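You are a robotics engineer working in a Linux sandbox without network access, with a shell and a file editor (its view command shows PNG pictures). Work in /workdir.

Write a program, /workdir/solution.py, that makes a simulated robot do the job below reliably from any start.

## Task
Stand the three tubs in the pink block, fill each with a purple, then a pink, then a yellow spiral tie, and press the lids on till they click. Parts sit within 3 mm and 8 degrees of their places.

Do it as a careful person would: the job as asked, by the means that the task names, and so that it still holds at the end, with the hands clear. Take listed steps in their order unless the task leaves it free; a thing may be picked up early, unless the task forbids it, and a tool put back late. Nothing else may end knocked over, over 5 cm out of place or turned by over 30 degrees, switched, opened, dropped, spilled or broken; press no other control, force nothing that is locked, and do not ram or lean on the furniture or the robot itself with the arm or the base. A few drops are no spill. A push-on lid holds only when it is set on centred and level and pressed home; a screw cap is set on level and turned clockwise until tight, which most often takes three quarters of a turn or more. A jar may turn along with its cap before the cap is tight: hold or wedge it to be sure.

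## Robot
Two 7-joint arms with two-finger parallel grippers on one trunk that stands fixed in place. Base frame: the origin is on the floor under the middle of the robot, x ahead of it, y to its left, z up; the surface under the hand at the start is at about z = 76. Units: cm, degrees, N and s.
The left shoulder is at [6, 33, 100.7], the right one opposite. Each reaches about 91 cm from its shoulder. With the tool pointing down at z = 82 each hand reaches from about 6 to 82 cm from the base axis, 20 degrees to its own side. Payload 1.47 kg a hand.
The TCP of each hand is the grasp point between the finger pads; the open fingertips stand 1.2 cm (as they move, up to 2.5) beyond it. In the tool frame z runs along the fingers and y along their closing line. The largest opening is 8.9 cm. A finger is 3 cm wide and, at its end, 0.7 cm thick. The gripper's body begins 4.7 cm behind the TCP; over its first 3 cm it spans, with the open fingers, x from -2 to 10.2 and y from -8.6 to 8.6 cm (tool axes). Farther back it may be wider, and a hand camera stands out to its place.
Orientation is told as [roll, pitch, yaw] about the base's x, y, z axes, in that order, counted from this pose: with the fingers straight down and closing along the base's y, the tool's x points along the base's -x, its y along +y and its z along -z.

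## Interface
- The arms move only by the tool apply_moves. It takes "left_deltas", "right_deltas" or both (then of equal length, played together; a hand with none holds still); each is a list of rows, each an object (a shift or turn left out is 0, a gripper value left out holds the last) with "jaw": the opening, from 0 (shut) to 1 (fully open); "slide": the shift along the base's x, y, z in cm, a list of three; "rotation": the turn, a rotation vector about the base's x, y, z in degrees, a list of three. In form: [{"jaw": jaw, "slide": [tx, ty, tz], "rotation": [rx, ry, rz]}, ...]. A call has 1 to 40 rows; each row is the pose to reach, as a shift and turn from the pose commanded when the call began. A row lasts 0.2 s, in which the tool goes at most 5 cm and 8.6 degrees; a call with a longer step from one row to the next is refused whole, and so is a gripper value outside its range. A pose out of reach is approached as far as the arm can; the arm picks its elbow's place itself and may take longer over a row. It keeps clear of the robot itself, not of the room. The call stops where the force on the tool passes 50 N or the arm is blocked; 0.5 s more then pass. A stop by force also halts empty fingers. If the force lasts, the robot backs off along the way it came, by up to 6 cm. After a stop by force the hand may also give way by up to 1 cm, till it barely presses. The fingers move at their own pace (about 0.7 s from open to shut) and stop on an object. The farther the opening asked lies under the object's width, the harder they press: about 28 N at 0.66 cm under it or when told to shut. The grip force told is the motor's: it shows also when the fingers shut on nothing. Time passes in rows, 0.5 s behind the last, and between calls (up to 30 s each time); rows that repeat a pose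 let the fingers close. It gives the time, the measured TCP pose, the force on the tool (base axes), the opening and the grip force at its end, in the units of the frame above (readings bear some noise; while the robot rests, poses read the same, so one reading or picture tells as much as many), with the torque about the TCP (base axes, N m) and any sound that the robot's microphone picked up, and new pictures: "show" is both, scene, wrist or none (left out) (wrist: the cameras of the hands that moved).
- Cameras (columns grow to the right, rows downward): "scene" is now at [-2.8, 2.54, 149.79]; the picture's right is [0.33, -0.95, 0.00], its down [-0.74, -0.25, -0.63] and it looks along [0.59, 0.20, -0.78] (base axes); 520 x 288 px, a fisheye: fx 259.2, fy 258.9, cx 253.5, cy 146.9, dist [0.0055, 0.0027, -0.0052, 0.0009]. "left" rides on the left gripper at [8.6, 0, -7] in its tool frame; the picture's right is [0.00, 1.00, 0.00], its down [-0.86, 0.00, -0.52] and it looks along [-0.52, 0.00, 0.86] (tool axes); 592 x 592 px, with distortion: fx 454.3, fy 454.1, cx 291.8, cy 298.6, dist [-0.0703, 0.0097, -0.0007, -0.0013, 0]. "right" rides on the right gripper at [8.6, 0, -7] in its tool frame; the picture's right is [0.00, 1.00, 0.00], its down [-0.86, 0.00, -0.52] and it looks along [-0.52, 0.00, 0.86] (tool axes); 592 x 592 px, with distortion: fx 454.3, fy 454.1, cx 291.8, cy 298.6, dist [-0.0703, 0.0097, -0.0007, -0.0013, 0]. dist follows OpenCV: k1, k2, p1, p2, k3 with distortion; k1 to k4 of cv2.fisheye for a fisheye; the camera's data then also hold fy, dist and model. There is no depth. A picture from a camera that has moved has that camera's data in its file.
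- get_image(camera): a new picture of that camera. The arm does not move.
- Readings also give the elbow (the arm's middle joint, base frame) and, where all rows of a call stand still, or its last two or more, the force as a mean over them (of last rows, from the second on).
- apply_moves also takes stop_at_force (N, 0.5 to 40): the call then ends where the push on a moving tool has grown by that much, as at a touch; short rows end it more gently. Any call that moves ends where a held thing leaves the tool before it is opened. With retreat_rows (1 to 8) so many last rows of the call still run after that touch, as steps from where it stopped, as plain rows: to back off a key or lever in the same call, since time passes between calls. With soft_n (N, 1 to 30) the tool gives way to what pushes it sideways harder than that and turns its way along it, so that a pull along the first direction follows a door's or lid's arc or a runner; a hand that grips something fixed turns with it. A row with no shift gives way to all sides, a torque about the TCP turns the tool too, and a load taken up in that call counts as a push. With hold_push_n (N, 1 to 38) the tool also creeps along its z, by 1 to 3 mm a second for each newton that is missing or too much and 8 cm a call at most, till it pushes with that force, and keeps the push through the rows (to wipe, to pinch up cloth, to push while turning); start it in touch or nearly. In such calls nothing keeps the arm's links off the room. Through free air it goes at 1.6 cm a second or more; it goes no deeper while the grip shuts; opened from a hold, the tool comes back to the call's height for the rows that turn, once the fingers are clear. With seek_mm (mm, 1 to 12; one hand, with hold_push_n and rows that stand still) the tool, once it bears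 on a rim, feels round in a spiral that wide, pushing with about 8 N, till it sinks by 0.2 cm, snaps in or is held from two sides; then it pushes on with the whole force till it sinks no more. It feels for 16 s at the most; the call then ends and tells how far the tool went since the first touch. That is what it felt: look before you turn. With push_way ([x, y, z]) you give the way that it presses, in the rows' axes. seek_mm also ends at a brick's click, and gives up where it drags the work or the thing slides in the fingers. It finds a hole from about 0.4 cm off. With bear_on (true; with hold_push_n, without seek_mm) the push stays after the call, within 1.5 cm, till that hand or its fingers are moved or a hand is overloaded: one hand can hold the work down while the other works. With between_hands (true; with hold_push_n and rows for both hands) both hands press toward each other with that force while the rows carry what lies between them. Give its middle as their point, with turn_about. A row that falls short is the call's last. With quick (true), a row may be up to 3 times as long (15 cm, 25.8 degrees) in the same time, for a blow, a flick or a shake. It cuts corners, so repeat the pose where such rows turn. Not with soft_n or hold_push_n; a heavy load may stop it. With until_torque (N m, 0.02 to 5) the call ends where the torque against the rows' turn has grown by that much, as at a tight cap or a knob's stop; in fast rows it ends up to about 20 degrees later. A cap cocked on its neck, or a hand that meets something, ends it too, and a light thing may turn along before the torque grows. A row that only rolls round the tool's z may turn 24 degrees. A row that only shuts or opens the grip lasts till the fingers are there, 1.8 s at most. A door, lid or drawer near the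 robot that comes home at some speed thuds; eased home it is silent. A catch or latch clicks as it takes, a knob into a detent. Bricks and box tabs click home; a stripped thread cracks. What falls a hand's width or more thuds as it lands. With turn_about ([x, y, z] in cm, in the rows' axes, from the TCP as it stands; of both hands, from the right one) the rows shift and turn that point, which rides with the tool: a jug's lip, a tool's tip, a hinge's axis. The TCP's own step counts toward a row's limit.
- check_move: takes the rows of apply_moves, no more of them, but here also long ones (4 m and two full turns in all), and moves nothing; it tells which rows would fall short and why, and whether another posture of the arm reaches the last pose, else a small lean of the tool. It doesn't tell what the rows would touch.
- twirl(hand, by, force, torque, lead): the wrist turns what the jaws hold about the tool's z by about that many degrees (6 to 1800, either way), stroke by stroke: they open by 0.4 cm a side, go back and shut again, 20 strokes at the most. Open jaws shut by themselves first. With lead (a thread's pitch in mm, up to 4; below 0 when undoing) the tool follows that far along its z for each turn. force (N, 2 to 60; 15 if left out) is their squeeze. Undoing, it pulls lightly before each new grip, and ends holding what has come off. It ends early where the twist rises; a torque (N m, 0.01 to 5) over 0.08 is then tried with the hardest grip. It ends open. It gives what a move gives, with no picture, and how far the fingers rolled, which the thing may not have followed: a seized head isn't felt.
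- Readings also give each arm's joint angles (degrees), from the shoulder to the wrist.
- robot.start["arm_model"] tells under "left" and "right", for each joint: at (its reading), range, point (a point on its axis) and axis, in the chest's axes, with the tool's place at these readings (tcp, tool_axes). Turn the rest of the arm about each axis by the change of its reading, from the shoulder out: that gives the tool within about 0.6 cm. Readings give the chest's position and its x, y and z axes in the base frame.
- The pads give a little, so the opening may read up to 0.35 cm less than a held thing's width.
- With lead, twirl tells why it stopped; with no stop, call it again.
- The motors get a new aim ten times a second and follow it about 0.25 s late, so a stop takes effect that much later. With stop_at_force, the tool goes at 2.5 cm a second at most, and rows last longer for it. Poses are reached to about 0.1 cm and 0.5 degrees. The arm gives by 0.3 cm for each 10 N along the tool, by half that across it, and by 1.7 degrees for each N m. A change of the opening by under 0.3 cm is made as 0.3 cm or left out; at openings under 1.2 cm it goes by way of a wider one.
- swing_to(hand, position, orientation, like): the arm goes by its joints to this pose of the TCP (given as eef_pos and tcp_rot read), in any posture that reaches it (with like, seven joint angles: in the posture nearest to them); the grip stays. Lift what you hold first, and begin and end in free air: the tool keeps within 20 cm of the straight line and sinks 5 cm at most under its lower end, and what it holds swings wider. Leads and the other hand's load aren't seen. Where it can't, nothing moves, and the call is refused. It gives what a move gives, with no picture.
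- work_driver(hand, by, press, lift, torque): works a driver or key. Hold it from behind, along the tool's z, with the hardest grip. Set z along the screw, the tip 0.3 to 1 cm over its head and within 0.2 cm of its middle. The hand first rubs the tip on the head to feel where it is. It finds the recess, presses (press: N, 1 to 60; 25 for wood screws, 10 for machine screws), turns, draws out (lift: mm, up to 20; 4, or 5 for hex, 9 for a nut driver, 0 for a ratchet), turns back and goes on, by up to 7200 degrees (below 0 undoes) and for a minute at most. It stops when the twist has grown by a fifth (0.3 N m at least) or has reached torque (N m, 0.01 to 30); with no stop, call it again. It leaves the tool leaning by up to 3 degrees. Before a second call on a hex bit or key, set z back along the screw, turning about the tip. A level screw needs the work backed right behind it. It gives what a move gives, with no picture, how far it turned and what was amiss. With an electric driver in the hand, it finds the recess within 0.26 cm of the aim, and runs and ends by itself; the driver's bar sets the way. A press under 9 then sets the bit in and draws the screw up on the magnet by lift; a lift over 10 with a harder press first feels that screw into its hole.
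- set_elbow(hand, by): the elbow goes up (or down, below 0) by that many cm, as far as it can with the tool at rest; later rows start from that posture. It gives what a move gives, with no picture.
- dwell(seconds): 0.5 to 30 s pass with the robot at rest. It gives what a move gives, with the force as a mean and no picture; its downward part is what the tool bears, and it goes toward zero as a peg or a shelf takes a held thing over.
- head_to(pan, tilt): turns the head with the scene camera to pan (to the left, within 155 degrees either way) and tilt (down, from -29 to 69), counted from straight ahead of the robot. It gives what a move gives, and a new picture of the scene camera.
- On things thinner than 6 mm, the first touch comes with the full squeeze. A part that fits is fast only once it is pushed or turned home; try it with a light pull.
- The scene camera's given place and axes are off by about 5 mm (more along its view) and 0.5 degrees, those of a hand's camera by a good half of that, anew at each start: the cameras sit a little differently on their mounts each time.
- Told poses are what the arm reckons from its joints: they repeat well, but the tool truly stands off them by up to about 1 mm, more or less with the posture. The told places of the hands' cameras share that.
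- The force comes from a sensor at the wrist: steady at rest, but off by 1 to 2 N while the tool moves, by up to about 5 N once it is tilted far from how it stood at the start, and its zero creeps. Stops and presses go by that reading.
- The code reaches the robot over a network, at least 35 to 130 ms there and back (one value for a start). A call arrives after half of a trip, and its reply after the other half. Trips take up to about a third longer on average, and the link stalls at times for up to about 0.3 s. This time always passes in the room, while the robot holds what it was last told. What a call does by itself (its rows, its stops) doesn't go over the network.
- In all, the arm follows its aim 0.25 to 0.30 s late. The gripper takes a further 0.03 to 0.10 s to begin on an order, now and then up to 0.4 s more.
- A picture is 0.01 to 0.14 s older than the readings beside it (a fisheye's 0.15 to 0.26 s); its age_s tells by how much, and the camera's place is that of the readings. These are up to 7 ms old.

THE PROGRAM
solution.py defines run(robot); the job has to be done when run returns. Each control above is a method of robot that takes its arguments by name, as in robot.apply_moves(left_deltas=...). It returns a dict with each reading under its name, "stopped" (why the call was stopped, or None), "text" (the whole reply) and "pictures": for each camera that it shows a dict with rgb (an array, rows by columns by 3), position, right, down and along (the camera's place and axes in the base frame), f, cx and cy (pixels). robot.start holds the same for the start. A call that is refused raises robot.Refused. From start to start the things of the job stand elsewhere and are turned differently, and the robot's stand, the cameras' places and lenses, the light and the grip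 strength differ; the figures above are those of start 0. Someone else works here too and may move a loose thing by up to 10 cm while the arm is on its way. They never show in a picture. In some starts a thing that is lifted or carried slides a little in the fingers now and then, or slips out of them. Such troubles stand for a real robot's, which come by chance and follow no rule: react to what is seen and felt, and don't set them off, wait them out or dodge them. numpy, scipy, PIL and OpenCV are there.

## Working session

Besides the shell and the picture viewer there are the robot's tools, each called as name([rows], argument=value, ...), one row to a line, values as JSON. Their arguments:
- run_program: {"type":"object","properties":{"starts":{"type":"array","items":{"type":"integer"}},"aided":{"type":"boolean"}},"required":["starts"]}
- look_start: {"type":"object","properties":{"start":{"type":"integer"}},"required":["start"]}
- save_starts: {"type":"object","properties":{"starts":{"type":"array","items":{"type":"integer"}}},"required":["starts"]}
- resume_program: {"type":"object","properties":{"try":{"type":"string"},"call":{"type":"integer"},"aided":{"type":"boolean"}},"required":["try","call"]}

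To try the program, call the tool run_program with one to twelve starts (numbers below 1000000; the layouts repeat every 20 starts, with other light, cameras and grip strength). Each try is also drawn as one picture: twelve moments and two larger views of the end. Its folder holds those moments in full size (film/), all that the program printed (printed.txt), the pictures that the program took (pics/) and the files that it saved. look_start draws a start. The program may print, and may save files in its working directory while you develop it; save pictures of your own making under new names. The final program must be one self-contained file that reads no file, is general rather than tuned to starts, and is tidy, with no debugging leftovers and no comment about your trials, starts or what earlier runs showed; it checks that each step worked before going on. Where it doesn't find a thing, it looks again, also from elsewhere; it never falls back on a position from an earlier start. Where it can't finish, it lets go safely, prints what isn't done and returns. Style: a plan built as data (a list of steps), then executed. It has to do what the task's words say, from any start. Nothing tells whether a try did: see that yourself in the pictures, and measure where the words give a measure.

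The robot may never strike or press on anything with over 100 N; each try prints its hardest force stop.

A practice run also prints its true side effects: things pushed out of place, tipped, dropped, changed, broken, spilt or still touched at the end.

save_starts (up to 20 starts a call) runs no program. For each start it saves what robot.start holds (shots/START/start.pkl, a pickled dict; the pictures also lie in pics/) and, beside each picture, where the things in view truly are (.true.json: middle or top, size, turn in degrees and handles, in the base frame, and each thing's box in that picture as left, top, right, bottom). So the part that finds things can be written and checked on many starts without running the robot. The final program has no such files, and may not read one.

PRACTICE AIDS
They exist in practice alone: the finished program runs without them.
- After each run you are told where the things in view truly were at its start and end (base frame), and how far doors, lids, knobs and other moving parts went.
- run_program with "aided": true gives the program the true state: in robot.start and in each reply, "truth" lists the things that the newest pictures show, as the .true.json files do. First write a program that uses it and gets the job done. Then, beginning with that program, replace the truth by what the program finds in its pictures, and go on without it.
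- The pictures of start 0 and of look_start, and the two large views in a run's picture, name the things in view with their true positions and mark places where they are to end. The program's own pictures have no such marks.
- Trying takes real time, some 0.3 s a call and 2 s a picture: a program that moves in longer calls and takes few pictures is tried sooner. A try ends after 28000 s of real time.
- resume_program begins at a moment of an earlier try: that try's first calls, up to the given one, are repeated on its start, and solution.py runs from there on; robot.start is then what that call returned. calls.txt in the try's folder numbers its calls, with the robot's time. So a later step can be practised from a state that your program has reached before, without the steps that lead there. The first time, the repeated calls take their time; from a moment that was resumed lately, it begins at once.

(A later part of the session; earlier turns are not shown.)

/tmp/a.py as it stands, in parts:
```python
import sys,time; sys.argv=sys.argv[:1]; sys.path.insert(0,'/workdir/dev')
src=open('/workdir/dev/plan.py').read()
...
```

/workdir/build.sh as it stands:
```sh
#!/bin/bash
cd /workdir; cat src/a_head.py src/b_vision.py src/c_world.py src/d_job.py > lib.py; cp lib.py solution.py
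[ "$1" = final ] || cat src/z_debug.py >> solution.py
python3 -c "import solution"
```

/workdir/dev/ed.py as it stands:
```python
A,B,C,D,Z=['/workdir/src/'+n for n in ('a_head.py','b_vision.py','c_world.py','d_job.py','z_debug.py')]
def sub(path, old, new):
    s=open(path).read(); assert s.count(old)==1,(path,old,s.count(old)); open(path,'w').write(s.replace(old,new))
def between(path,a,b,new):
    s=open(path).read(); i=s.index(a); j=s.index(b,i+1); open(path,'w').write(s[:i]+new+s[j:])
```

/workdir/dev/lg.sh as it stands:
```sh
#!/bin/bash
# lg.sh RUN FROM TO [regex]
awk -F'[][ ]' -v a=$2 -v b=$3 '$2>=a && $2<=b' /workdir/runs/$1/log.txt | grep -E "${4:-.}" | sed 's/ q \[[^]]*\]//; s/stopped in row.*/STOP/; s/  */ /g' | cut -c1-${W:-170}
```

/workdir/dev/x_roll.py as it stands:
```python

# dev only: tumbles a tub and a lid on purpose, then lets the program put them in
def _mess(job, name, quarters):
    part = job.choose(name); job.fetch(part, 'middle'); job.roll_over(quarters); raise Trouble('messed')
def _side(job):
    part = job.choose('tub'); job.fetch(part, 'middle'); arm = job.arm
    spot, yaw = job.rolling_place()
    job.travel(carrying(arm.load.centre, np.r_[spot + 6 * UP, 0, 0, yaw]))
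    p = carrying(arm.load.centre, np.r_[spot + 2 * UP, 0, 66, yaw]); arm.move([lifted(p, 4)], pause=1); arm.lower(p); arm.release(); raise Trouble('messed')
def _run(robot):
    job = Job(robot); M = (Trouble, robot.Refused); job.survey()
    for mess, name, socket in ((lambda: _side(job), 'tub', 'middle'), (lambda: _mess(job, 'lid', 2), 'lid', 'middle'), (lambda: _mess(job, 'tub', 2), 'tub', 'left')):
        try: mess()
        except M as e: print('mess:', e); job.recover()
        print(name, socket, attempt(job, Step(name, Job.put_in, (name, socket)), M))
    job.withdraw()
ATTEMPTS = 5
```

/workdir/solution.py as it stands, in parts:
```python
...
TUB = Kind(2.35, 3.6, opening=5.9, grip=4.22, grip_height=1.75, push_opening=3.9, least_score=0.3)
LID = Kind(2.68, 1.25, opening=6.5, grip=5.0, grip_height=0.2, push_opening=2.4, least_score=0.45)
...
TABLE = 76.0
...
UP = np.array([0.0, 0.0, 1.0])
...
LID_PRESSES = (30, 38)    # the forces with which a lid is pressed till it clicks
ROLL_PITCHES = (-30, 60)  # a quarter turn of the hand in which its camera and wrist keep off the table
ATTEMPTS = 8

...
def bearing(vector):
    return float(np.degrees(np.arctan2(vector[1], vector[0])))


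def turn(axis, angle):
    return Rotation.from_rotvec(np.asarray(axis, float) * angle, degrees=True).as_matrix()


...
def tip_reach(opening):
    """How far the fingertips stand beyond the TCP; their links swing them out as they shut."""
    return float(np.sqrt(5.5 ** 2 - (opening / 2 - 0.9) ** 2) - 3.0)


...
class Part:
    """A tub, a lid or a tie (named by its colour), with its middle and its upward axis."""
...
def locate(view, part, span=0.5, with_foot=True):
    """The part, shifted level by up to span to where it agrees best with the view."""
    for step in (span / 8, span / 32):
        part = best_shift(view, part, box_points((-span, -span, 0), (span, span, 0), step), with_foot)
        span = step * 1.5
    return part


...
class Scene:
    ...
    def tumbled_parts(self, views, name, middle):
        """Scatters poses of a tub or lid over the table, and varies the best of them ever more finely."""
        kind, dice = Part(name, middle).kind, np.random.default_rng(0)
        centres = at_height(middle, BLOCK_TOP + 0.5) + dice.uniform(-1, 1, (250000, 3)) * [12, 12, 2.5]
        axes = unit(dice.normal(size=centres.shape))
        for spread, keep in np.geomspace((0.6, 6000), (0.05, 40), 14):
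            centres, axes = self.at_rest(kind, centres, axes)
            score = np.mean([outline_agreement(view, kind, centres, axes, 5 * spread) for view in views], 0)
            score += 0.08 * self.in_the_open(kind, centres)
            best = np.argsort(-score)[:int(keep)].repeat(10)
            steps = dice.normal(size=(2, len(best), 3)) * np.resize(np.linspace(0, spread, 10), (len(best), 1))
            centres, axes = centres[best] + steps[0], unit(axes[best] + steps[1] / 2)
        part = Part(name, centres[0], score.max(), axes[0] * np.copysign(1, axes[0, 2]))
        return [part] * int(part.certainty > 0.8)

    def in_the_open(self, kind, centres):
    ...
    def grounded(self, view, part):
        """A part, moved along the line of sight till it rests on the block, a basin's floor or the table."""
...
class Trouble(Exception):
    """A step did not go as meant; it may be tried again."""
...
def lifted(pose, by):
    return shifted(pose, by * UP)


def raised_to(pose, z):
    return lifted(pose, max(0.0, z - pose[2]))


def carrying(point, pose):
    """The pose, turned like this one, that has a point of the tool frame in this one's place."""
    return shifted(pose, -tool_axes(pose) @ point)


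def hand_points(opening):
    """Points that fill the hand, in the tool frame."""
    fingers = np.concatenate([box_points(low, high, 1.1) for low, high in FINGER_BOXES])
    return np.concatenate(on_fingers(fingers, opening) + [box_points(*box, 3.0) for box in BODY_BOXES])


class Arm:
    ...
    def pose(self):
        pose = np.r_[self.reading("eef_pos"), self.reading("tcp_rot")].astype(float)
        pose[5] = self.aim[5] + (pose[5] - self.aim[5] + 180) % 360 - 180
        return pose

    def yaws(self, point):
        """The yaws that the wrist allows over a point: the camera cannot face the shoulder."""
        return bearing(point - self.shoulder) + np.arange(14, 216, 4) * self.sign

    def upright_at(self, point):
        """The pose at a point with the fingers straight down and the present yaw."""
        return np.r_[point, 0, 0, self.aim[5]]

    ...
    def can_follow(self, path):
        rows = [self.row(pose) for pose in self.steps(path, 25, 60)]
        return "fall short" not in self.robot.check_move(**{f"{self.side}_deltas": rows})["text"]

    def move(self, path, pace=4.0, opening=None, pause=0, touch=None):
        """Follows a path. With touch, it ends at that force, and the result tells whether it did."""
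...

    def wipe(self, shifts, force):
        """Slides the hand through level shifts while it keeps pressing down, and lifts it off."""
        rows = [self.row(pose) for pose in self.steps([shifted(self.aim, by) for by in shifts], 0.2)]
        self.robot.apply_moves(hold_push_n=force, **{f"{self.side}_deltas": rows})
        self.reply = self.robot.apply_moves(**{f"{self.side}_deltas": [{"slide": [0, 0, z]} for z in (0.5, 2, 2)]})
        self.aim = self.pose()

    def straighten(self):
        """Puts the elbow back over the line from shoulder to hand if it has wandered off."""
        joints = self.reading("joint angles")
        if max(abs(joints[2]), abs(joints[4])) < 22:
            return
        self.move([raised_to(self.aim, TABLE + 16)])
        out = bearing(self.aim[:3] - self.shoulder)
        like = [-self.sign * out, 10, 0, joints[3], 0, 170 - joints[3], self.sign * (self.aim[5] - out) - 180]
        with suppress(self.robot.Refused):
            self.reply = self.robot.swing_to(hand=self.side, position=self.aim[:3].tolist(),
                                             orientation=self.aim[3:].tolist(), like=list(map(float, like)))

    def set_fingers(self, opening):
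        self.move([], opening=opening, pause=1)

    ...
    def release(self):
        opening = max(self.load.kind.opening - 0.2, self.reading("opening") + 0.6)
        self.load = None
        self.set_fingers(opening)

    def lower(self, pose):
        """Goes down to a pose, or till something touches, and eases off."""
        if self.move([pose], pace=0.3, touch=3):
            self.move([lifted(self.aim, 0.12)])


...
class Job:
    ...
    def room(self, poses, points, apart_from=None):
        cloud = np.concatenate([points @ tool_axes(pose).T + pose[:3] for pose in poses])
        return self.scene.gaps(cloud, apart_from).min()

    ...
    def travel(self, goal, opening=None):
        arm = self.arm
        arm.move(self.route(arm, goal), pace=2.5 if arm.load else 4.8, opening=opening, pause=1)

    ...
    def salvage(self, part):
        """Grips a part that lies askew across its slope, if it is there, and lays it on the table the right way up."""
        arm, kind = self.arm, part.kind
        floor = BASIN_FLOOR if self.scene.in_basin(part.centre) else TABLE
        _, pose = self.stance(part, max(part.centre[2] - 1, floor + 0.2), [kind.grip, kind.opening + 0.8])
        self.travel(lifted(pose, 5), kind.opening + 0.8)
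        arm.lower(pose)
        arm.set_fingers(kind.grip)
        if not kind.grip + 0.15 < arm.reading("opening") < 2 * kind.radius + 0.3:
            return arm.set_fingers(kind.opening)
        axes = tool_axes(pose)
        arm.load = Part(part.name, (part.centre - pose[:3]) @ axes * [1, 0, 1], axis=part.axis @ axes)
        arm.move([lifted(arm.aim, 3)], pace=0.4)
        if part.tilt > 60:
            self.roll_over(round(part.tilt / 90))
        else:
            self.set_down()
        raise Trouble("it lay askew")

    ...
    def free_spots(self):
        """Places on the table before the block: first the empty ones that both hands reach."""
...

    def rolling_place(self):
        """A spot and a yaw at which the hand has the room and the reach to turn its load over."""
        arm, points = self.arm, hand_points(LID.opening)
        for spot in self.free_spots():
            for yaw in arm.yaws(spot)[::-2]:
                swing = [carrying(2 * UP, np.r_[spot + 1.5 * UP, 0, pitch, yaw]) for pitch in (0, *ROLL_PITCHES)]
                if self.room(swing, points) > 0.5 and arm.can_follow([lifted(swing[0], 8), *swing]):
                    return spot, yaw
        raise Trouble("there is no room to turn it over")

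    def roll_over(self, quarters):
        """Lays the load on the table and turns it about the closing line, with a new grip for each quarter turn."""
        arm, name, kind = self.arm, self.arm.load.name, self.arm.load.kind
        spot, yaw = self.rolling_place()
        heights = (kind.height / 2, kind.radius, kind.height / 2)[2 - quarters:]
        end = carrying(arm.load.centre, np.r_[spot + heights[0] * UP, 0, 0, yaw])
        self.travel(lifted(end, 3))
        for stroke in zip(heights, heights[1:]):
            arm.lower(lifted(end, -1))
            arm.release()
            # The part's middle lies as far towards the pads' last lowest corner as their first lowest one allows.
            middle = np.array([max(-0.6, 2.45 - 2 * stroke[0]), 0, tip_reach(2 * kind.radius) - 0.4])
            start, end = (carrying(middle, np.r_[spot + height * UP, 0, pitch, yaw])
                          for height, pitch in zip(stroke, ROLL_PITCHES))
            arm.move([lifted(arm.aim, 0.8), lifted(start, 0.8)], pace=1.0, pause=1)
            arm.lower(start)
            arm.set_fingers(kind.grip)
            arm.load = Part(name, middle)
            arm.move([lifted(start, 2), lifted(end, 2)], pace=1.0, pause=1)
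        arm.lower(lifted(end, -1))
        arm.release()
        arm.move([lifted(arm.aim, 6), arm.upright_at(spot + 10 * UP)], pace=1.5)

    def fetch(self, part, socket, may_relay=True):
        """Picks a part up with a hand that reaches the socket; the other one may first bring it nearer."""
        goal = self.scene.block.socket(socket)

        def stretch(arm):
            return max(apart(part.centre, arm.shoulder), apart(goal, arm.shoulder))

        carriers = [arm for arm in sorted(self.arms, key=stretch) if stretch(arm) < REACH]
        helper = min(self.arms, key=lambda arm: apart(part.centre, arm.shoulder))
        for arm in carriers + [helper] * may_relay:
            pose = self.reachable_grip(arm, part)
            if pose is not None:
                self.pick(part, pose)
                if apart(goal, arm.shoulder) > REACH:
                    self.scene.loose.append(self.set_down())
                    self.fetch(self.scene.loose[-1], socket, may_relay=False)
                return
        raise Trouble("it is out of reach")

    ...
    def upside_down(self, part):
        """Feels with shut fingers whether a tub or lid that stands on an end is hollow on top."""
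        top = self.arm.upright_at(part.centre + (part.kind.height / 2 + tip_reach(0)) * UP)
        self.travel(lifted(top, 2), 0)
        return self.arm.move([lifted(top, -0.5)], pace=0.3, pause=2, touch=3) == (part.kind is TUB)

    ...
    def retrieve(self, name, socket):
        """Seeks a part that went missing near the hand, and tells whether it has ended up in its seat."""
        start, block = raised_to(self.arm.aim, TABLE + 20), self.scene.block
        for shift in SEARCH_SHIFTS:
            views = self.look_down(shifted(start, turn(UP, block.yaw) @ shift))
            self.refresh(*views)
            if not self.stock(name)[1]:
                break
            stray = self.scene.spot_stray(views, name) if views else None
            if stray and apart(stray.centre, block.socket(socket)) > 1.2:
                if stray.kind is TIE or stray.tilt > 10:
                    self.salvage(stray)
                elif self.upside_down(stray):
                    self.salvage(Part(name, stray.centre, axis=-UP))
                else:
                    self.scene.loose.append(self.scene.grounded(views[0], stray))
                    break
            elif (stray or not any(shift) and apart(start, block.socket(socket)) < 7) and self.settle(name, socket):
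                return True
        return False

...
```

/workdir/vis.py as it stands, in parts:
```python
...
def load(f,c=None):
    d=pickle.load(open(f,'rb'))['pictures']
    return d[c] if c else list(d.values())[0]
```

```bash
cd /workdir && for r in 222 229 233; do echo == $r;  W=150 dev/lg.sh 020_start$r 0 99999 '!! put|>> (put_in|loosen|roll|pick|survey)|stray|upside|rolling' | head -44; done
```

```text
== 222
[0 0] >> survey ()
[19 20.6] >> pick ( <tub [43.16 6.95 77.8 ] s0.71 t0.0 err[ 0.06 -0.05 0. ] ttilt 0> [43.16 6.95 80.06 0. 0. -9.03])
[27 39.3] rolling_place -> ([31.18 -2.96 76. ] 55.01)
[35 56.5] >> put_in ( tub middle)
[40 59.4] spot_stray -> <tub [31.59 -1.08 78.35] s0.29 t90.0 err[ 0.19 0.12 -0.05] ttilt 90>
[44 75.8] >> roll_over ( 1)
[45 75.8] rolling_place -> ([31.32 -3.02 76. ] 55.10)
[57 99.0] !! put_in it lay askew
[60 101.2] >> put_in ( tub middle)
[65 104.0] spot_stray -> <tub [31.21 -3.12 77.8 ] s0.27 t0.0 err[ 0.01 -0.02 0. ] ttilt 180>
[67 115.2] upside_down -> True
[71 125.0] >> roll_over ( 2)
[72 125.0] rolling_place -> ([31.32 -3.03 76. ] 55.10)
[91 162.0] !! put_in it lay askew
[94 164.2] >> put_in ( tub middle)
[99 167.0] spot_stray -> <tub [31.4 -3.04 77.8 ] s0.46 t0.0 err[ 0.1 -0.04 0. ] ttilt 0>
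[101 177.7] upside_down -> False
[104 180.9] >> pick ( <tub [31.4 -3.04 77.8 ] s1.00 t0.0 err[ 0.1 -0.04 0. ] ttilt 0> [31.4 -3.04 80.06 0. 0. -8.83])
[120 206.4] >> pick ( <lid [31.57 6.21 76.62] s0.89 t0.0 err[0.17 0.01 0.03] ttilt 0> [31.57 6.21 78.4 0. 0. -8.33])
[127 217.6] >> roll_over ( 2)
[128 217.6] rolling_place -> ([38.51 4.27 76. ] 36.53)
[146 252.5] >> put_in ( lid middle)
[151 255.3] spot_stray -> <lid [41.54 5.84 76.62] s0.66 t0.0 err[ 0.14 -0.06 0.03] ttilt 180>
[153 265.5] upside_down -> True
[157 276.0] >> roll_over ( 2)
[158 276.0] rolling_place -> ([38.57 4.27 76. ] 36.58)
[173 305.8] !! put_in it slipped out of the fingers
[176 310.0] >> put_in ( lid middle)
[181 312.8] spot_stray -> <lid [35.44 1.5 76.62] s0.51 t0.0 err[-0.46 -0.5 0.03] ttilt 180>
[183 321.6] upside_down -> True
[187 332.2] >> roll_over ( 2)
[188 332.2] rolling_place -> ([38.55 4.27 76. ] 36.56)
[203 362.5] !! put_in it slipped out of the fingers
[206 366.7] >> put_in ( lid middle)
[211 369.4] spot_stray -> <lid [35.64 2.13 76.62] s0.49 t0.0 err[-0.56 -0.27 0.03] ttilt 180>
[213 378.3] upside_down -> True
[217 388.9] >> roll_over ( 2)
[218 388.9] rolling_place -> ([38.54 4.26 76. ] 36.55)
[233 419.4] !! put_in it slipped out of the fingers
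[236 423.6] >> put_in ( lid middle)
[241 426.5] spot_stray -> <lid [35.58 2.17 76.62] s0.54 t0.0 err[-0.22 -0.13 0.03] ttilt 180>
[243 435.5] upside_down -> True
[247 445.9] >> roll_over ( 2)
[248 445.9] rolling_place -> ([38.55 4.25 76. ] 36.54)
== 229
[0 0] >> survey ()
[19 20.9] >> pick ( <tub [53.32 -5.58 77.8 ] s0.67 t0.0 err[-0.08 -0.08 0. ] ttilt 0> [53.32 -5.58 80.06 0. 0. -1.18])
[27 40.3] rolling_place -> ([24.66 8.49 76. ] 161.30)
[35 60.6] >> put_in ( tub middle)
[40 63.4] spot_stray -> <tub [23.24 8.56 78.35] s0.36 t90.0 err[-0.26 -0.04 -0.05] ttilt 90>
[44 84.2] >> roll_over ( 1)
[45 84.2] rolling_place -> ([24.66 8.49 76. ] 161.30)
[57 111.8] !! put_in it lay askew
[60 114.1] >> put_in ( tub middle)
[65 116.8] spot_stray -> <tub [24.56 8.46 77.8 ] s0.38 t0.0 err[-0.04 -0.04 0. ] ttilt 0>
[67 128.6] upside_down -> False
[70 132.0] >> pick ( <tub [24.56 8.46 77.8 ] s1.00 t0.0 err[-0.04 -0.04 0. ] ttilt 0> [24.56 8.46 80.06 0. 0. 1.12])
[72 137.3] !! put_in it is no longer where it was seen
[75 139.9] >> put_in ( tub middle)
[78 142.5] >> pick ( <tub [23.86 2.69 77.8 ] s0.72 t0.0 err[-0.04 -0.11 0. ] ttilt 0> [23.86 2.69 80.06 0. 0. -1.47])
[94 167.2] >> pick ( <lid [34.58 4.13 76.62] s0.77 t0.0 err[-0.02 -0.07 0.03] ttilt 0> [34.58 4.13 78.4 0. 0. 56.73])
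[101 178.8] >> roll_over ( 2)
[102 178.8] rolling_place -> ([32.07 7.01 76. ] 153.10)
[120 217.5] >> put_in ( lid middle)
[125 220.2] spot_stray -> <lid [29.25 8.38 76.62] s0.68 t0.0 err[-0.05 -0.12 0.03] ttilt 180>
[127 229.6] upside_down -> True
[131 241.4] >> roll_over ( 2)
[132 241.4] rolling_place -> ([32.07 7.01 76. ] 153.10)
[147 274.6] !! put_in it slipped out of the fingers
[150 280.1] >> put_in ( lid middle)
[155 283.1] spot_stray -> <lid [34.95 5.28 76.62] s0.50 t0.0 err[-0.45 -0.62 0.03] ttilt 180>
[157 292.5] upside_down -> True
[161 306.6] >> roll_over ( 2)
[162 306.6] rolling_place -> ([32.07 7.01 76. ] 153.10)
[177 340.6] !! put_in it slipped out of the fingers
[178 341.4] >> put_in ( lid middle)
[183 341.4] >> survey ()
[184 342.8] !! put_in the left hand fell short
[185 343.6] >> put_in ( lid middle)
[190 343.6] >> survey ()
[191 345.1] !! put_in the left hand fell short
[192 345.9] >> put_in ( lid middle)
[197 345.9] >> survey ()
[198 347.2] !! put_in the left hand fell short
== 233
[0 0] >> survey ()
[17 22.1] >> pick ( <tub [55.09 -4.15 77.8 ] s0.66 t0.0 err[-0.21 -0.05 0. ] ttilt 0> [55.09 -4.15 80.06 0. 0. 16.89])
[25 42.1] rolling_place -> ([45.15 3.69 76. ] 169.19)
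[33 61.6] >> put_in ( tub middle)
[38 64.7] spot_stray -> <tub [49.5 3.47 77.8 ] s0.48 t0.0 err[ 0. -0.03 0. ] ttilt 0>
[40 75.7] upside_down -> False
[43 79.7] >> pick ( <tub [49.5 3.47 77.8 ] s1.00 t0.0 err[ 0. -0.03 0. ] ttilt 0> [49.5 3.47 80.06 0. 0. 15.84])
[59 108.0] >> pick ( <lid [29.8 7.08 76.62] s0.90 t0.0 err[-0.1 -0.12 0.03] ttilt 0> [29.8 7.08 78.4 0. 0. 26.58])
[66 121.0] >> roll_over ( 2)
[67 121.0] rolling_place -> ([45.24 3.77 76. ] 169.32)
[85 160.0] >> put_in ( lid middle)
[90 162.9] spot_stray -> <lid [41.42 4.69 76.62] s0.77 t0.0 err[ 0.02 -0.01 0.03] ttilt 180>
[92 172.2] upside_down -> True
[96 185.4] >> roll_over ( 2)
[97 185.4] rolling_place -> ([45.24 3.77 76. ] 169.32)
[112 219.7] !! put_in it slipped out of the fingers
[115 224.1] >> put_in ( lid middle)
[120 227.1] spot_stray -> <lid [49.5 3.01 76.62] s0.57 t0.0 err[ 1. -0.19 0.03] ttilt 180>
[122 236.5] upside_down -> False
[125 241.3] >> pick ( <lid [49.5 3.01 76.62] s1.00 t0.0 err[ 1. -0.19 0.03] ttilt 180> [49.5 3.01 78.4 0. 0. 15.43])
[149 286.6] !! put_in it caught on the edge
[157 301.0] >> put_in ( lid middle)
[162 304.1] spot_stray -> <lid [43.43 7.99 76.62] s0.70 t0.0>
[164 313.4] upside_down -> True
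[168 325.1] >> roll_over ( 2)
[169 325.1] rolling_place -> ([45.17 3.73 76. ] 169.24)
[184 357.8] !! put_in it slipped out of the fingers
[187 362.3] >> put_in ( lid middle)
[192 365.4] spot_stray -> <lid [48.13 3.05 76.62] s0.60 t0.0 err[-0.07 -0.05 0.03] ttilt 180>
[194 374.5] upside_down -> True
[198 388.2] >> roll_over ( 2)
[199 388.2] rolling_place -> ([45.17 3.73 76. ] 169.24)
[214 422.6] !! put_in it slipped out of the fingers
[217 427.0] >> put_in ( lid middle)
[222 430.1] spot_stray -> <lid [48.22 3.01 76.62] s0.58 t0.0 err[-0.08 0.01 0.03] ttilt 180>
[224 439.8] upside_down -> True
[228 453.6] >> roll_over ( 2)
[229 453.6] rolling_place -> ([45.17 3.73 76. ] 169.24)
[244 488.0] !! put_in it slipped out of the fingers
[250 496.5] >> pick ( <tub [38.26 16.12 77.8 ] s0.49 t0.0> [38.26 16.12 80.06 0. 0. 18.38])
[257 510.7] >> roll_over ( 2)
[258 510.7] rolling_place -> ([43.72 9.54 76. ] 150.13)
[280 556.3] >> put_in ( tub left)
[285 559.4] spot_stray -> <tub [48.22 2.81 77.8 ] s0.45 t0.0>
```

```bash
cd /workdir && cat > /tmp/e.py <<'E'
import sys; sys.path.insert(0,'/workdir/dev')
from ed import *
sub(A, '''ROLL_PITCHES = (-30, 60)  # a quarter turn of the hand in which its camera and wrist keep off the table
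''', '''ROLL_PITCHES = (-30, 45)  # between these the hand's camera and wrist keep off the table
ROLL_LENGTH = 2.8         # a part that has been tipped up is rolled on this far
''')
sub(C, '''        self.robot.apply_moves(hold_push_n=force, **{f"{self.side}_deltas": rows})
        self.reply = self.robot.apply_moves(**{f"{self.side}_deltas": [{"slide": [0, 0, z]} for z in (0.5, 2, 2)]})
''', '''        self.robot.apply_moves(hold_push_n=force, push_way=[0, 0, -1], **{f"{self.side}_deltas": rows})
        rows = [{"slide": [0, 0, share * lift]} for share in (0.25, 1, 1)]
        self.reply = self.robot.apply_moves(**{f"{self.side}_deltas": rows})
''')
sub(C, 'def wipe(self, shifts, force):', 'def wipe(self, shifts, force, lift=2.0):')
between(C, '        self.move([raised_to(self.aim, TABLE + 16)])', '    def set_fingers(', '''        pose = raised_to(self.upright_at(self.aim[:3]), TABLE + 16)
        out = bearing(pose[:3] - self.shoulder)
        like = [-self.sign * out, 10, 0, joints[3], 0, 170 - joints[3], self.sign * (pose[5] - out) - 180]
        with suppress(Trouble):
            self.move([pose])
        with suppress(self.robot.Refused):
            self.reply = self.robot.swing_to(hand=self.side, position=pose[:3].tolist(),
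                                             orientation=pose[3:].tolist(), like=list(map(float, like)))
            self.aim = pose

''')
between(D, '    def rolling_place(', '    def fetch(', '''    def rolling_place(self):
        """A spot and a yaw at which the hand has the room to lean both ways, and does not lean on the arm."""
        arm, points = self.arm, hand_points(LID.opening)
        for spot in self.free_spots():
            for yaw in arm.yaws(spot)[28::-2]:
                swing = [carrying(2 * UP, np.r_[spot + turn(UP, yaw) @ [-back, 0, 1.4], 0, pitch, yaw])
                         for back, pitch in ((0, ROLL_PITCHES[0]), (ROLL_LENGTH, 0), (0, ROLL_PITCHES[1]))]
                if self.room(swing, points) > 0.5 and arm.can_follow([lifted(swing[1], 8), *swing]):
                    return spot, yaw
        raise Trouble("there is no room to turn it over")

    def roll_over(self, heights):
        """Lays the load on the table, tips it up and rolls it on: a tub to its next face, a lid to its other one.

        This is done once for each of the heights at which its middle will lie.
        """
        arm, name, kind = self.arm, self.arm.load.name, self.arm.load.kind
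        arm.straighten()
        spot, yaw = self.rolling_place()

        def holding(middle, height, pitch, back=0.0):
            return carrying(middle, np.r_[spot + turn(UP, yaw) @ [-back, 0, height], 0, pitch, yaw])

        self.travel(holding(arm.load.centre, 5, 0))
        arm.lower(holding(arm.load.centre, 0, 0))
        arm.release()
        for height in heights:
            # Only a corner of the leaning pads gets down to a flat part.
            middle = np.array([max(0, 2.45 - 2 * height), 0, tip_reach(2 * kind.radius) - 0.4])
            start, end = holding(middle, height, ROLL_PITCHES[0]), holding(middle, 4.5, ROLL_PITCHES[1], ROLL_LENGTH)
            arm.move([lifted(arm.aim, 0.8), lifted(start, 0.8)], pace=1.0, pause=1)
            arm.lower(start)
            arm.set_fingers(kind.grip)
            arm.load = Part(name, middle)
            arm.move([lifted(start, 2), end], pace=1.0, pause=1)
            arm.lower(lifted(end, -2.5))
            arm.wipe([ROLL_LENGTH * turn(UP, yaw)[:, 0]], 8, lift=0.4)
            arm.release()
        arm.move([lifted(arm.aim, 6), arm.upright_at(spot + 10 * UP)], pace=1.5)

''')
sub(D, '''        if part.tilt > 60:
            self.roll_over(round(part.tilt / 90))
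        else:''', '''        if part.tilt > 135:
            self.roll_over([kind.height / 2] + [kind.radius] * (kind is TUB))
        elif part.tilt > 60 and kind is TUB:
            self.roll_over([kind.radius])
        else:''')
sub(D, '''                    self.salvage(stray)
                elif self.upside_down(stray):
                    self.salvage(Part(name, stray.centre, axis=-UP))
                else:
                    self.scene.loose.append(self.scene.grounded(views[0], stray))
''', '''                    self.salvage(stray)
                elif self.upside_down(stray):
                    self.salvage(Part(name, stray.centre, axis=-UP))
                else:
                    self.scene.loose.append(stray)
''')
sub(C, '''        return [part] * int(part.certainty > 0.8)
''', '''        if part.certainty < 0.8:
            return []
        return [part if part.tilt > 10 else locate(views[0], self.grounded(views[0], part), 1.0)]
''')
E
python3 /tmp/e.py && sed -i "s/_mess(job, 'lid', 2)/_mess(job, 'lid', [0.625])/; s/_mess(job, 'tub', 2)/_mess(job, 'tub', [1.8, 2.35])/; s/lambda: _side(job)/lambda: _mess(job, 'tub', [1.8])/; s/ATTEMPTS = 5/ATTEMPTS = 4/" dev/x_roll.py && ./build.sh && cat dev/x_roll.py >> solution.py && python3 /tmp/a.py | sed 's/yaw [-0-9]* //g'
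```

```text
0 | [-12.  -9.] rel 54 0.2s | [-12.  -9.] rel 62 0.2s
1 | [-18.   5.] rel 118 0.3s | [-18.   7.] rel 118 0.3s
2 | [-12.  -6.] rel 78 0.2s | [-12.  -6.] rel 86 0.2s
3 | [-12. -14.] rel 78 0.2s | [-12. -14.] rel 110 0.3s
4 | [-20. -11.] rel 54 0.3s | [-20. -11.] rel 46 0.3s
5 | [-12.  -6.] rel 102 0.2s | [-12.  -6.] rel 102 0.2s
6 | [-24. -11.] rel 38 0.3s | [-24. -11.] rel 118 0.2s
7 | [-24. -18.] rel 54 0.2s | [-24. -18.] rel 126 0.2s
8 | [-12.  -3.] rel 126 0.2s | [-12.  -3.] rel 126 0.2s
9 | [-24.  -5.] rel 102 0.2s | [-24.  -5.] rel 126 0.2s
10 | [-24.  -1.] rel 14 0.4s | [-24.  -1.] rel 86 0.4s
11 | [-12.  -2.] rel 94 0.3s | [-12.  -2.] rel 110 0.2s
12 | [-8. -8.] rel 70 0.7s | [ -8. -11.] rel 14 0.4s
13 | [ -9. -11.] rel 70 0.3s | [ -9. -11.] rel 78 0.2s
14 | [-12.  -8.] rel 78 0.2s | [-12.  -8.] rel 62 0.2s
15 | [-9. -8.] rel 54 0.3s | [-9. -8.] rel 54 0.2s
16 | [-12.  -6.] rel 86 0.2s | [-12.  -6.] rel 110 0.2s
17 | [-21.   4.] rel 126 0.2s | [-21.   4.] rel 126 0.3s
18 | [-12.  -9.] rel 110 0.2s | [-12.  -9.] rel 110 0.2s
19 | [-11.  -3.] rel 110 0.2s | [-11.  -3.] rel 94 0.2s
```

run_program(starts=[222,224,229,233], aided=true)

```text
start 222: the program ran to its end; ended at 534 s after 315 calls; force stops 0; side effects: none; picture: runs/021_start222/film.png
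truly, at the start (base frame, cm): counter display block middle [55.1, 15.0, 77.0], turned -98.0 degrees; tie tub middle [41.9, 27.2, 77.8], turned 104.0 degrees; spiral hair tie middle [46.7, 41.3, 76.9], turned 80.0 degrees; spiral hair tie middle [53.3, -8.4, 76.9], turned 113.0 degrees; spiral hair tie middle [47.6, 52.3, 76.9], turned 114.0 degrees; tie tub middle [43.1, 18.9, 77.8], turned -70.0 degrees; spiral hair tie middle [44.1, -14.4, 76.9], turned 136.0 degrees; spiral hair tie middle [40.5, 43.9, 76.9], turned 137.0 degrees; spiral hair tie middle [55.1, -15.0, 76.9], turned 170.0 degrees; tie tub middle [43.1, 7.0, 77.8], turned 121.0 degrees; spiral hair tie middle [51.2, 46.4, 76.9], turned 160.0 degrees; spiral hair tie middle [49.4, -18.7, 76.9], turned -167.0 degrees; spiral hair tie middle [46.5, -8.1, 76.9], turned -150.0 degrees; tub lid middle [32.5, 24.8, 76.6], turned -134.0 degrees; tub lid middle [32.7, 15.2, 76.6], turned 82.0 degrees; tub lid middle [31.4, 6.2, 76.6], turned -67.0 degrees
truly, at the end (base frame, cm): counter display block middle [55.1, 15.0, 77.0], turned -98.0 degrees; tie tub middle [41.9, 27.2, 77.8], turned 104.0 degrees; spiral hair tie middle [46.7, 41.3, 76.9], turned 80.0 degrees; spiral hair tie middle [53.3, -8.4, 76.9], turned 113.0 degrees; spiral hair tie middle [47.6, 52.3, 76.9], turned 114.0 degrees; tie tub middle [56.2, 22.7, 78.4], turned 37.0 degrees; spiral hair tie middle [44.1, -14.4, 76.9], turned 136.0 degrees; spiral hair tie middle [55.1, -15.0, 76.9], turned 170.0 degrees; tie tub middle [55.1, 15.0, 78.4], turned -161.0 degrees; spiral hair tie middle [49.4, -18.7, 76.9], turned -167.0 degrees; spiral hair tie middle [46.5, -8.1, 76.9], turned -150.0 degrees; tub lid middle [32.5, 24.8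, 76.6], turned -134.0 degrees; tub lid middle [32.7, 15.2, 76.6], turned 82.0 degrees; tub lid middle [55.1, 15.0, 80.1], turned -24.0 degrees; first spiral tie basin middle [45.4, 46.9, 79.0], turned -100.0 degrees
mess: messed
tub: it lay askew
tub: it lay askew
tub middle True
mess: messed
lid: it lay askew
lid middle True
mess: messed
tub: it lay askew
tub left True

start 224: the program ran to its end; ended at 446 s after 252 calls; force stops 0; side effects: none; picture: runs/021_start224/film.png
truly, at the start (base frame, cm): counter display block middle [54.8, 19.6, 77.0], turned -91.0 degrees; tie tub middle [45.1, 25.3, 77.8], turned 125.0 degrees; spiral hair tie middle [48.1, 42.4, 76.9], turned 88.0 degrees; spiral hair tie middle [49.1, -7.2, 76.9], turned 98.0 degrees; spiral hair tie middle [47.5, 53.4, 76.9], turned 122.0 degrees; tie tub middle [34.1, 14.3, 77.8], turned -64.0 degrees; spiral hair tie middle [38.6, -10.6, 76.9], turned 121.0 degrees; spiral hair tie middle [41.5, 44.1, 76.9], turned 145.0 degrees; spiral hair tie middle [49.2, -14.0, 76.9], turned 155.0 degrees; tie tub middle [42.6, 15.8, 77.8], turned 81.0 degrees; spiral hair tie middle [51.8, 48.1, 76.9], turned 168.0 degrees; spiral hair tie middle [42.7, -16.1, 76.9], turned 178.0 degrees; spiral hair tie middle [42.6, -5.1, 76.9], turned -165.0 degrees; tub lid middle [35.8, 25.3, 76.6], turned -54.0 degrees; tub lid middle [26.3, 35.0, 76.6], turned 178.0 degrees; tub lid middle [25.7, 14.7, 76.6], turned 9.0 degrees
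truly, at the end (base frame, cm): counter display block middle [54.8, 19.6, 77.0], turned -91.0 degrees; tie tub middle [45.1, 25.3, 77.8], turned 125.0 degrees; spiral hair tie middle [48.1, 42.4, 76.9], turned 88.0 degrees; spiral hair tie middle [47.5, 53.4, 76.9], turned 122.0 degrees; tie tub middle [54.8, 19.6, 78.4], turned -76.0 degrees; spiral hair tie middle [38.6, -10.6, 76.9], turned 121.0 degrees; tie tub middle [54.9, 27.4, 78.4], turned 140.0 degrees; spiral hair tie middle [42.7, -16.1, 76.9], turned 178.0 degrees; spiral hair tie middle [42.6, -5.1, 76.9], turned -165.0 degrees; tub lid middle [35.8, 25.3, 76.6], turned -54.0 degrees; tub lid middle [26.3, 35.0, 76.6], turned 178.0 degrees; tub lid middle [54.8, 19.6, 80.1], turned -45.0 degrees; spiral hair tie middle [41.2, 51.0, 76.9], turned 88.0 degrees; first spiral tie basin middle [46.0, 47.8, 79.0], turned -92.0 degrees
mess: it is no longer where it was seen
tub middle True
mess: messed
lid: it lay askew
lid: it lay askew
lid middle True
mess: messed
tub: it lay askew
tub left True

start 229: the program ran to its end; ended at 553 s after 325 calls; force stops 0; side effects: none; picture: runs/021_start229/film.png
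truly, at the start (base frame, cm): counter display block middle [48.8, 13.4, 77.0], turned -90.0 degrees; tie tub middle [36.8, 25.3, 77.8], turned -178.0 degrees; spiral hair tie middle [39.9, -9.6, 76.9], turned 106.0 degrees; tie tub middle [39.1, 16.3, 77.8], turned -78.0 degrees; spiral hair tie middle [30.0, -14.5, 76.9], turned 129.0 degrees; spiral hair tie middle [33.7, 47.9, 76.9], turned 116.0 degrees; spiral hair tie middle [40.9, -16.4, 76.9], turned 163.0 degrees; tie tub middle [53.4, -5.5, 77.8], turned -102.0 degrees; spiral hair tie middle [34.8, -19.4, 76.9], turned -174.0 degrees; spiral hair tie middle [33.2, -8.5, 76.9], turned -157.0 degrees; tub lid middle [27.1, 24.9, 76.6], turned -1.0 degrees; tub lid middle [29.4, 17.0, 76.6], turned -90.0 degrees; tub lid middle [34.6, 4.2, 76.6], turned -106.0 degrees; second spiral tie basin middle [35.8, -13.7, 79.0], turned -91.0 degrees; leaflet middle [76.5, 13.0, 89.3], turned -107.0 degrees; first spiral tie basin middle [39.4, 48.9, 79.0], turned -121.0 degrees
truly, at the end (base frame, cm): counter display block middle [48.9, 13.4, 77.0], turned -90.0 degrees; tie tub middle [36.8, 25.3, 77.8], turned -178.0 degrees; spiral hair tie middle [39.9, -9.6, 76.9], turned 106.0 degrees; tie tub middle [48.8, 21.3, 78.4], turned 5.0 degrees; spiral hair tie middle [30.0, -14.5, 76.9], turned 129.0 degrees; spiral hair tie middle [33.7, 47.9, 76.9], turned 116.0 degrees; spiral hair tie middle [40.9, -16.4, 76.9], turned 163.0 degrees; tie tub middle [48.9, 13.4, 78.4], turned -82.0 degrees; spiral hair tie middle [34.8, -19.4, 76.9], turned -174.0 degrees; spiral hair tie middle [33.2, -8.5, 76.9], turned -157.0 degrees; tub lid middle [27.1, 24.9, 76.6], turned -1.0 degrees; tub lid middle [29.4,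 17.0, 76.6], turned -90.0 degrees; tub lid middle [48.8, 13.5, 80.1], turned -147.0 degrees; first spiral tie basin middle [39.4, 48.9, 79.0], turned -121.0 degrees
mess: messed
tub: it lay askew
tub: it lay askew
tub middle True
mess: messed
lid: it lay askew
lid middle True
mess: messed
tub: it is no longer where it was seen
tub: it lay askew
tub: it is no longer where it was seen
tub left True

start 233: the program ran to its end; ended at 391 s after 227 calls; force stops 0; side effects: none; picture: runs/021_start233/film.png
truly, at the start (base frame, cm): counter display block middle [53.4, 18.9, 77.0], turned -73.0 degrees; tie tub middle [36.0, 25.2, 77.8], turned -90.0 degrees; spiral hair tie middle [46.1, 43.5, 76.9], turned 90.0 degrees; spiral hair tie middle [41.3, -11.2, 76.9], turned 106.0 degrees; tie tub middle [38.4, 16.1, 77.8], turned -89.0 degrees; spiral hair tie middle [31.4, -16.1, 76.9], turned 129.0 degrees; spiral hair tie middle [42.3, -17.9, 76.9], turned 163.0 degrees; tie tub middle [55.3, -4.1, 77.8], turned 27.0 degrees; spiral hair tie middle [49.7, 49.3, 76.9], turned 170.0 degrees; spiral hair tie middle [36.2, -21.0, 76.9], turned -174.0 degrees; spiral hair tie middle [34.6, -10.0, 76.9], turned -157.0 degrees; tub lid middle [25.8, 30.2, 76.6], turned -130.0 degrees; tub lid middle [29.2, 15.6, 76.6], turned 103.0 degrees; tub lid middle [29.9, 7.2, 76.6], turned 87.0 degrees; second spiral tie basin middle [37.2, -15.2, 79.0], turned -91.0 degrees; leaflet middle [75.8, 12.2, 89.3], turned -84.0 degrees
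truly, at the end (base frame, cm): counter display block middle [53.4, 18.9, 77.0], turned -73.0 degrees; tie tub middle [36.0, 25.2, 77.8], turned -90.0 degrees; spiral hair tie middle [46.1, 43.5, 76.9], turned 90.0 degrees; tie tub middle [51.0, 26.3, 78.4], turned -44.0 degrees; spiral hair tie middle [31.4, -16.1, 76.9], turned 129.0 degrees; spiral hair tie middle [42.3, -17.9, 76.9], turned 163.0 degrees; tie tub middle [53.3, 18.8, 78.4], turned 20.0 degrees; spiral hair tie middle [49.7, 49.3, 76.9], turned 170.0 degrees; spiral hair tie middle [36.2, -21.0, 76.9], turned -174.0 degrees; spiral hair tie middle [34.6, -10.0, 76.9], turned -157.0 degrees; tub lid middle [25.8, 30.2, 76.6], turned -130.0 degrees; tub lid middle [29.2, 15.6, 76.6], turned 103.0 degrees; tub lid middle [53.3, 18.8, 80.1], turned 140.0 degrees; first spiral tie basin middle [43.9, 48.8, 79.0], turned -90.0 degrees; spiral hair tie middle [39.0, 51.9, 76.9], turned 90.0 degrees
mess: it is no longer where it was seen
tub middle True
mess: messed
lid: it lay askew
lid middle True
mess: messed
tub: it lay askew
tub: it is no longer where it was seen
tub left True
```

```bash
cd /workdir && for r in runs/021*; do echo == $r;  W=120 dev/lg.sh $(basename $r) 0 99999 '!! put|>> (loosen|roll|survey)|stray|upside' | head -30; done
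```

```text
== runs/021_start222
[0 0] >> survey ()
[26 38.6] >> roll_over ( (1.80))
[49 71.6] spot_stray -> <tub [43.28 8.62 78.35] s0.28 t90.0 err[ 0.28 0.12 -0.05] ttilt 90>
[53 87.8] >> roll_over ( (2.35))
[68 114.5] !! put_in it lay askew
[76 119.5] spot_stray -> <tub [43.05 8.58 77.8 ] s0.57 t0.0 err[ 0.15 -0.12 0. ] ttilt 180>
[78 128.9] upside_down -> True
[82 138.9] >> roll_over ( (1.80 2.35))
[106 183.6] !! put_in it lay askew
[114 188.6] spot_stray -> <tub [43.09 8.67 77.8 ] s0.73 t0.0 err[ 0.19 -0.03 0. ] ttilt 0>
[116 199.1] upside_down -> False
[142 236.5] >> roll_over ( (0.62))
[167 273.8] spot_stray -> <lid [44.16 10.83 76.62] s0.84 t0.0>
[169 282.9] upside_down -> True
[173 292.5] >> roll_over ( (0.62))
[188 319.8] !! put_in it lay askew
[196 324.7] spot_stray -> <lid [43.58 9.24 76.62] s0.86 t0.0 err[ 0.08 -0.06 0.03] ttilt 0>
[198 332.9] upside_down -> False
[226 372.7] >> roll_over ( (1.80 2.35))
[258 424.3] spot_stray -> <tub [42.9 14.42 77.8 ] s0.56 t0.0 err[ 0.1 -0.08 0. ] ttilt 180>
[260 434.0] upside_down -> True
[264 444.8] >> roll_over ( (1.80 2.35))
[288 490.4] !! put_in it lay askew
[296 495.4] spot_stray -> <tub [43.12 14.46 77.8 ] s0.71 t0.0 err[0.12 0.06 0. ] ttilt 0>
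[298 505.6] upside_down -> False
== runs/021_start224
[0 0] >> survey ()
[48 76.6] >> roll_over ( (0.62))
[71 111.5] spot_stray -> <lid [34.95 7.73 76.62] s0.84 t0.0 err[ 0.05 -0.07 0.03] ttilt 180>
[73 120.8] upside_down -> True
[77 130.4] >> roll_over ( (0.62))
[94 162.0] !! put_in it lay askew
[102 167.5] spot_stray -> <lid [29.4 4.07 76.62] s0.79 t0.0 err[-0. -0.03 0.03] ttilt 180>
[104 176.4] upside_down -> True
[108 187.8] >> roll_over ( (0.62))
[123 217.6] !! put_in it lay askew
[131 223.0] spot_stray -> <lid [34.14 7.48 76.62] s0.87 t0.0 err[ 0.04 -0.12 0.03] ttilt 0>
[133 231.9] upside_down -> False
[161 273.8] >> roll_over ( (1.80 2.35))
[193 328.4] spot_stray -> <tub [42.35 16. 77.8 ] s0.56 t0.0 err[ 0.05 -0.2 0. ] ttilt 180>
[195 338.6] upside_down -> True
[199 349.2] >> roll_over ( (1.80 2.35))
[223 396.3] !! put_in it lay askew
[231 401.9] spot_stray -> <tub [42.36 16.15 77.8 ] s0.75 t0.0 err[-0.04 -0.15 0. ] ttilt 0>
[233 412.9] upside_down -> False
== runs/021_start229
[0 0] >> survey ()
[26 40.1] >> roll_over ( (1.80))
[49 75.2] spot_stray -> <tub [25.09 8.5 78.35] s0.28 t90.0 err[-0.01 0.1 -0.05] ttilt 90>
[53 91.5] >> roll_over ( (2.35))
[70 121.4] !! put_in it lay askew
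[78 126.4] spot_stray -> <tub [24.71 8.36 77.8 ] s0.51 t0.0 err[-0.09 -0.14 0. ] ttilt 180>
[80 136.4] upside_down -> True
[84 147.0] >> roll_over ( (1.80 2.35))
[108 192.6] !! put_in it lay askew
[116 197.7] spot_stray -> <tub [24.71 8.54 77.8 ] s0.64 t0.0 err[-0.09 -0.06 0. ] ttilt 0>
[118 208.6] upside_down -> False
[142 245.8] >> roll_over ( (0.62))
[165 280.5] spot_stray -> <lid [38.5 7.08 76.62] s0.86 t0.0 err[ 0. -0.02 0.03] ttilt 180>
[167 289.2] upside_down -> True
[171 298.9] >> roll_over ( (0.62))
[186 327.0] !! put_in it lay askew
[194 332.7] spot_stray -> <lid [36.73 7.16 76.62] s0.86 t0.0 err[-0.07 -0.04 0.03] ttilt 0>
[196 341.3] upside_down -> False
[224 380.1] >> roll_over ( (1.80 2.35))
[254 431.8] !! put_in it is no longer where it was seen
[262 437.3] spot_stray -> <tub [36.18 9.77 77.8 ] s0.57 t0.0 err[-0.22 -0.03 0. ] ttilt 180>
[264 447.6] upside_down -> True
[268 458.9] >> roll_over ( (1.80 2.35))
[292 504.8] !! put_in it lay askew
[300 509.9] spot_stray -> <tub [36.33 9.8 77.8 ] s0.67 t0.0 err[-0.07 -0.1 0. ] ttilt 0>
[302 520.2] upside_down -> False
[305 522.9] !! put_in it is no longer where it was seen
== runs/021_start233
[0 0] >> survey ()
[48 75.7] >> roll_over ( (0.62))
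[71 110.9] spot_stray -> <lid [44.7 8.47 76.62] s0.84 t0.0>
[73 120.0] upside_down -> True
[77 130.3] >> roll_over ( (0.62))
[92 159.8] !! put_in it lay askew
[100 165.3] spot_stray -> <lid [44.04 8.91 76.62] s0.85 t0.0 err[-0.16 -0.09 0.03] ttilt 0>
[102 173.8] upside_down -> False
[130 214.8] >> roll_over ( (1.80 2.35))
[164 272.4] spot_stray -> <tub [42.36 15.08 77.8 ] s0.56 t0.0 err[-0.04 -0.12 0. ] ttilt 180>
[166 282.9] upside_down -> True
[170 293.6] >> roll_over ( (1.80 2.35))
[194 341.0] !! put_in it lay askew
[202 346.5] spot_stray -> <tub [42. 15.54 77.8 ] s0.71 t0.0 err[-0.1 -0.06 0. ] ttilt 0>
[204 357.2] upside_down -> False
[207 360.4] !! put_in it is no longer where it was seen
```

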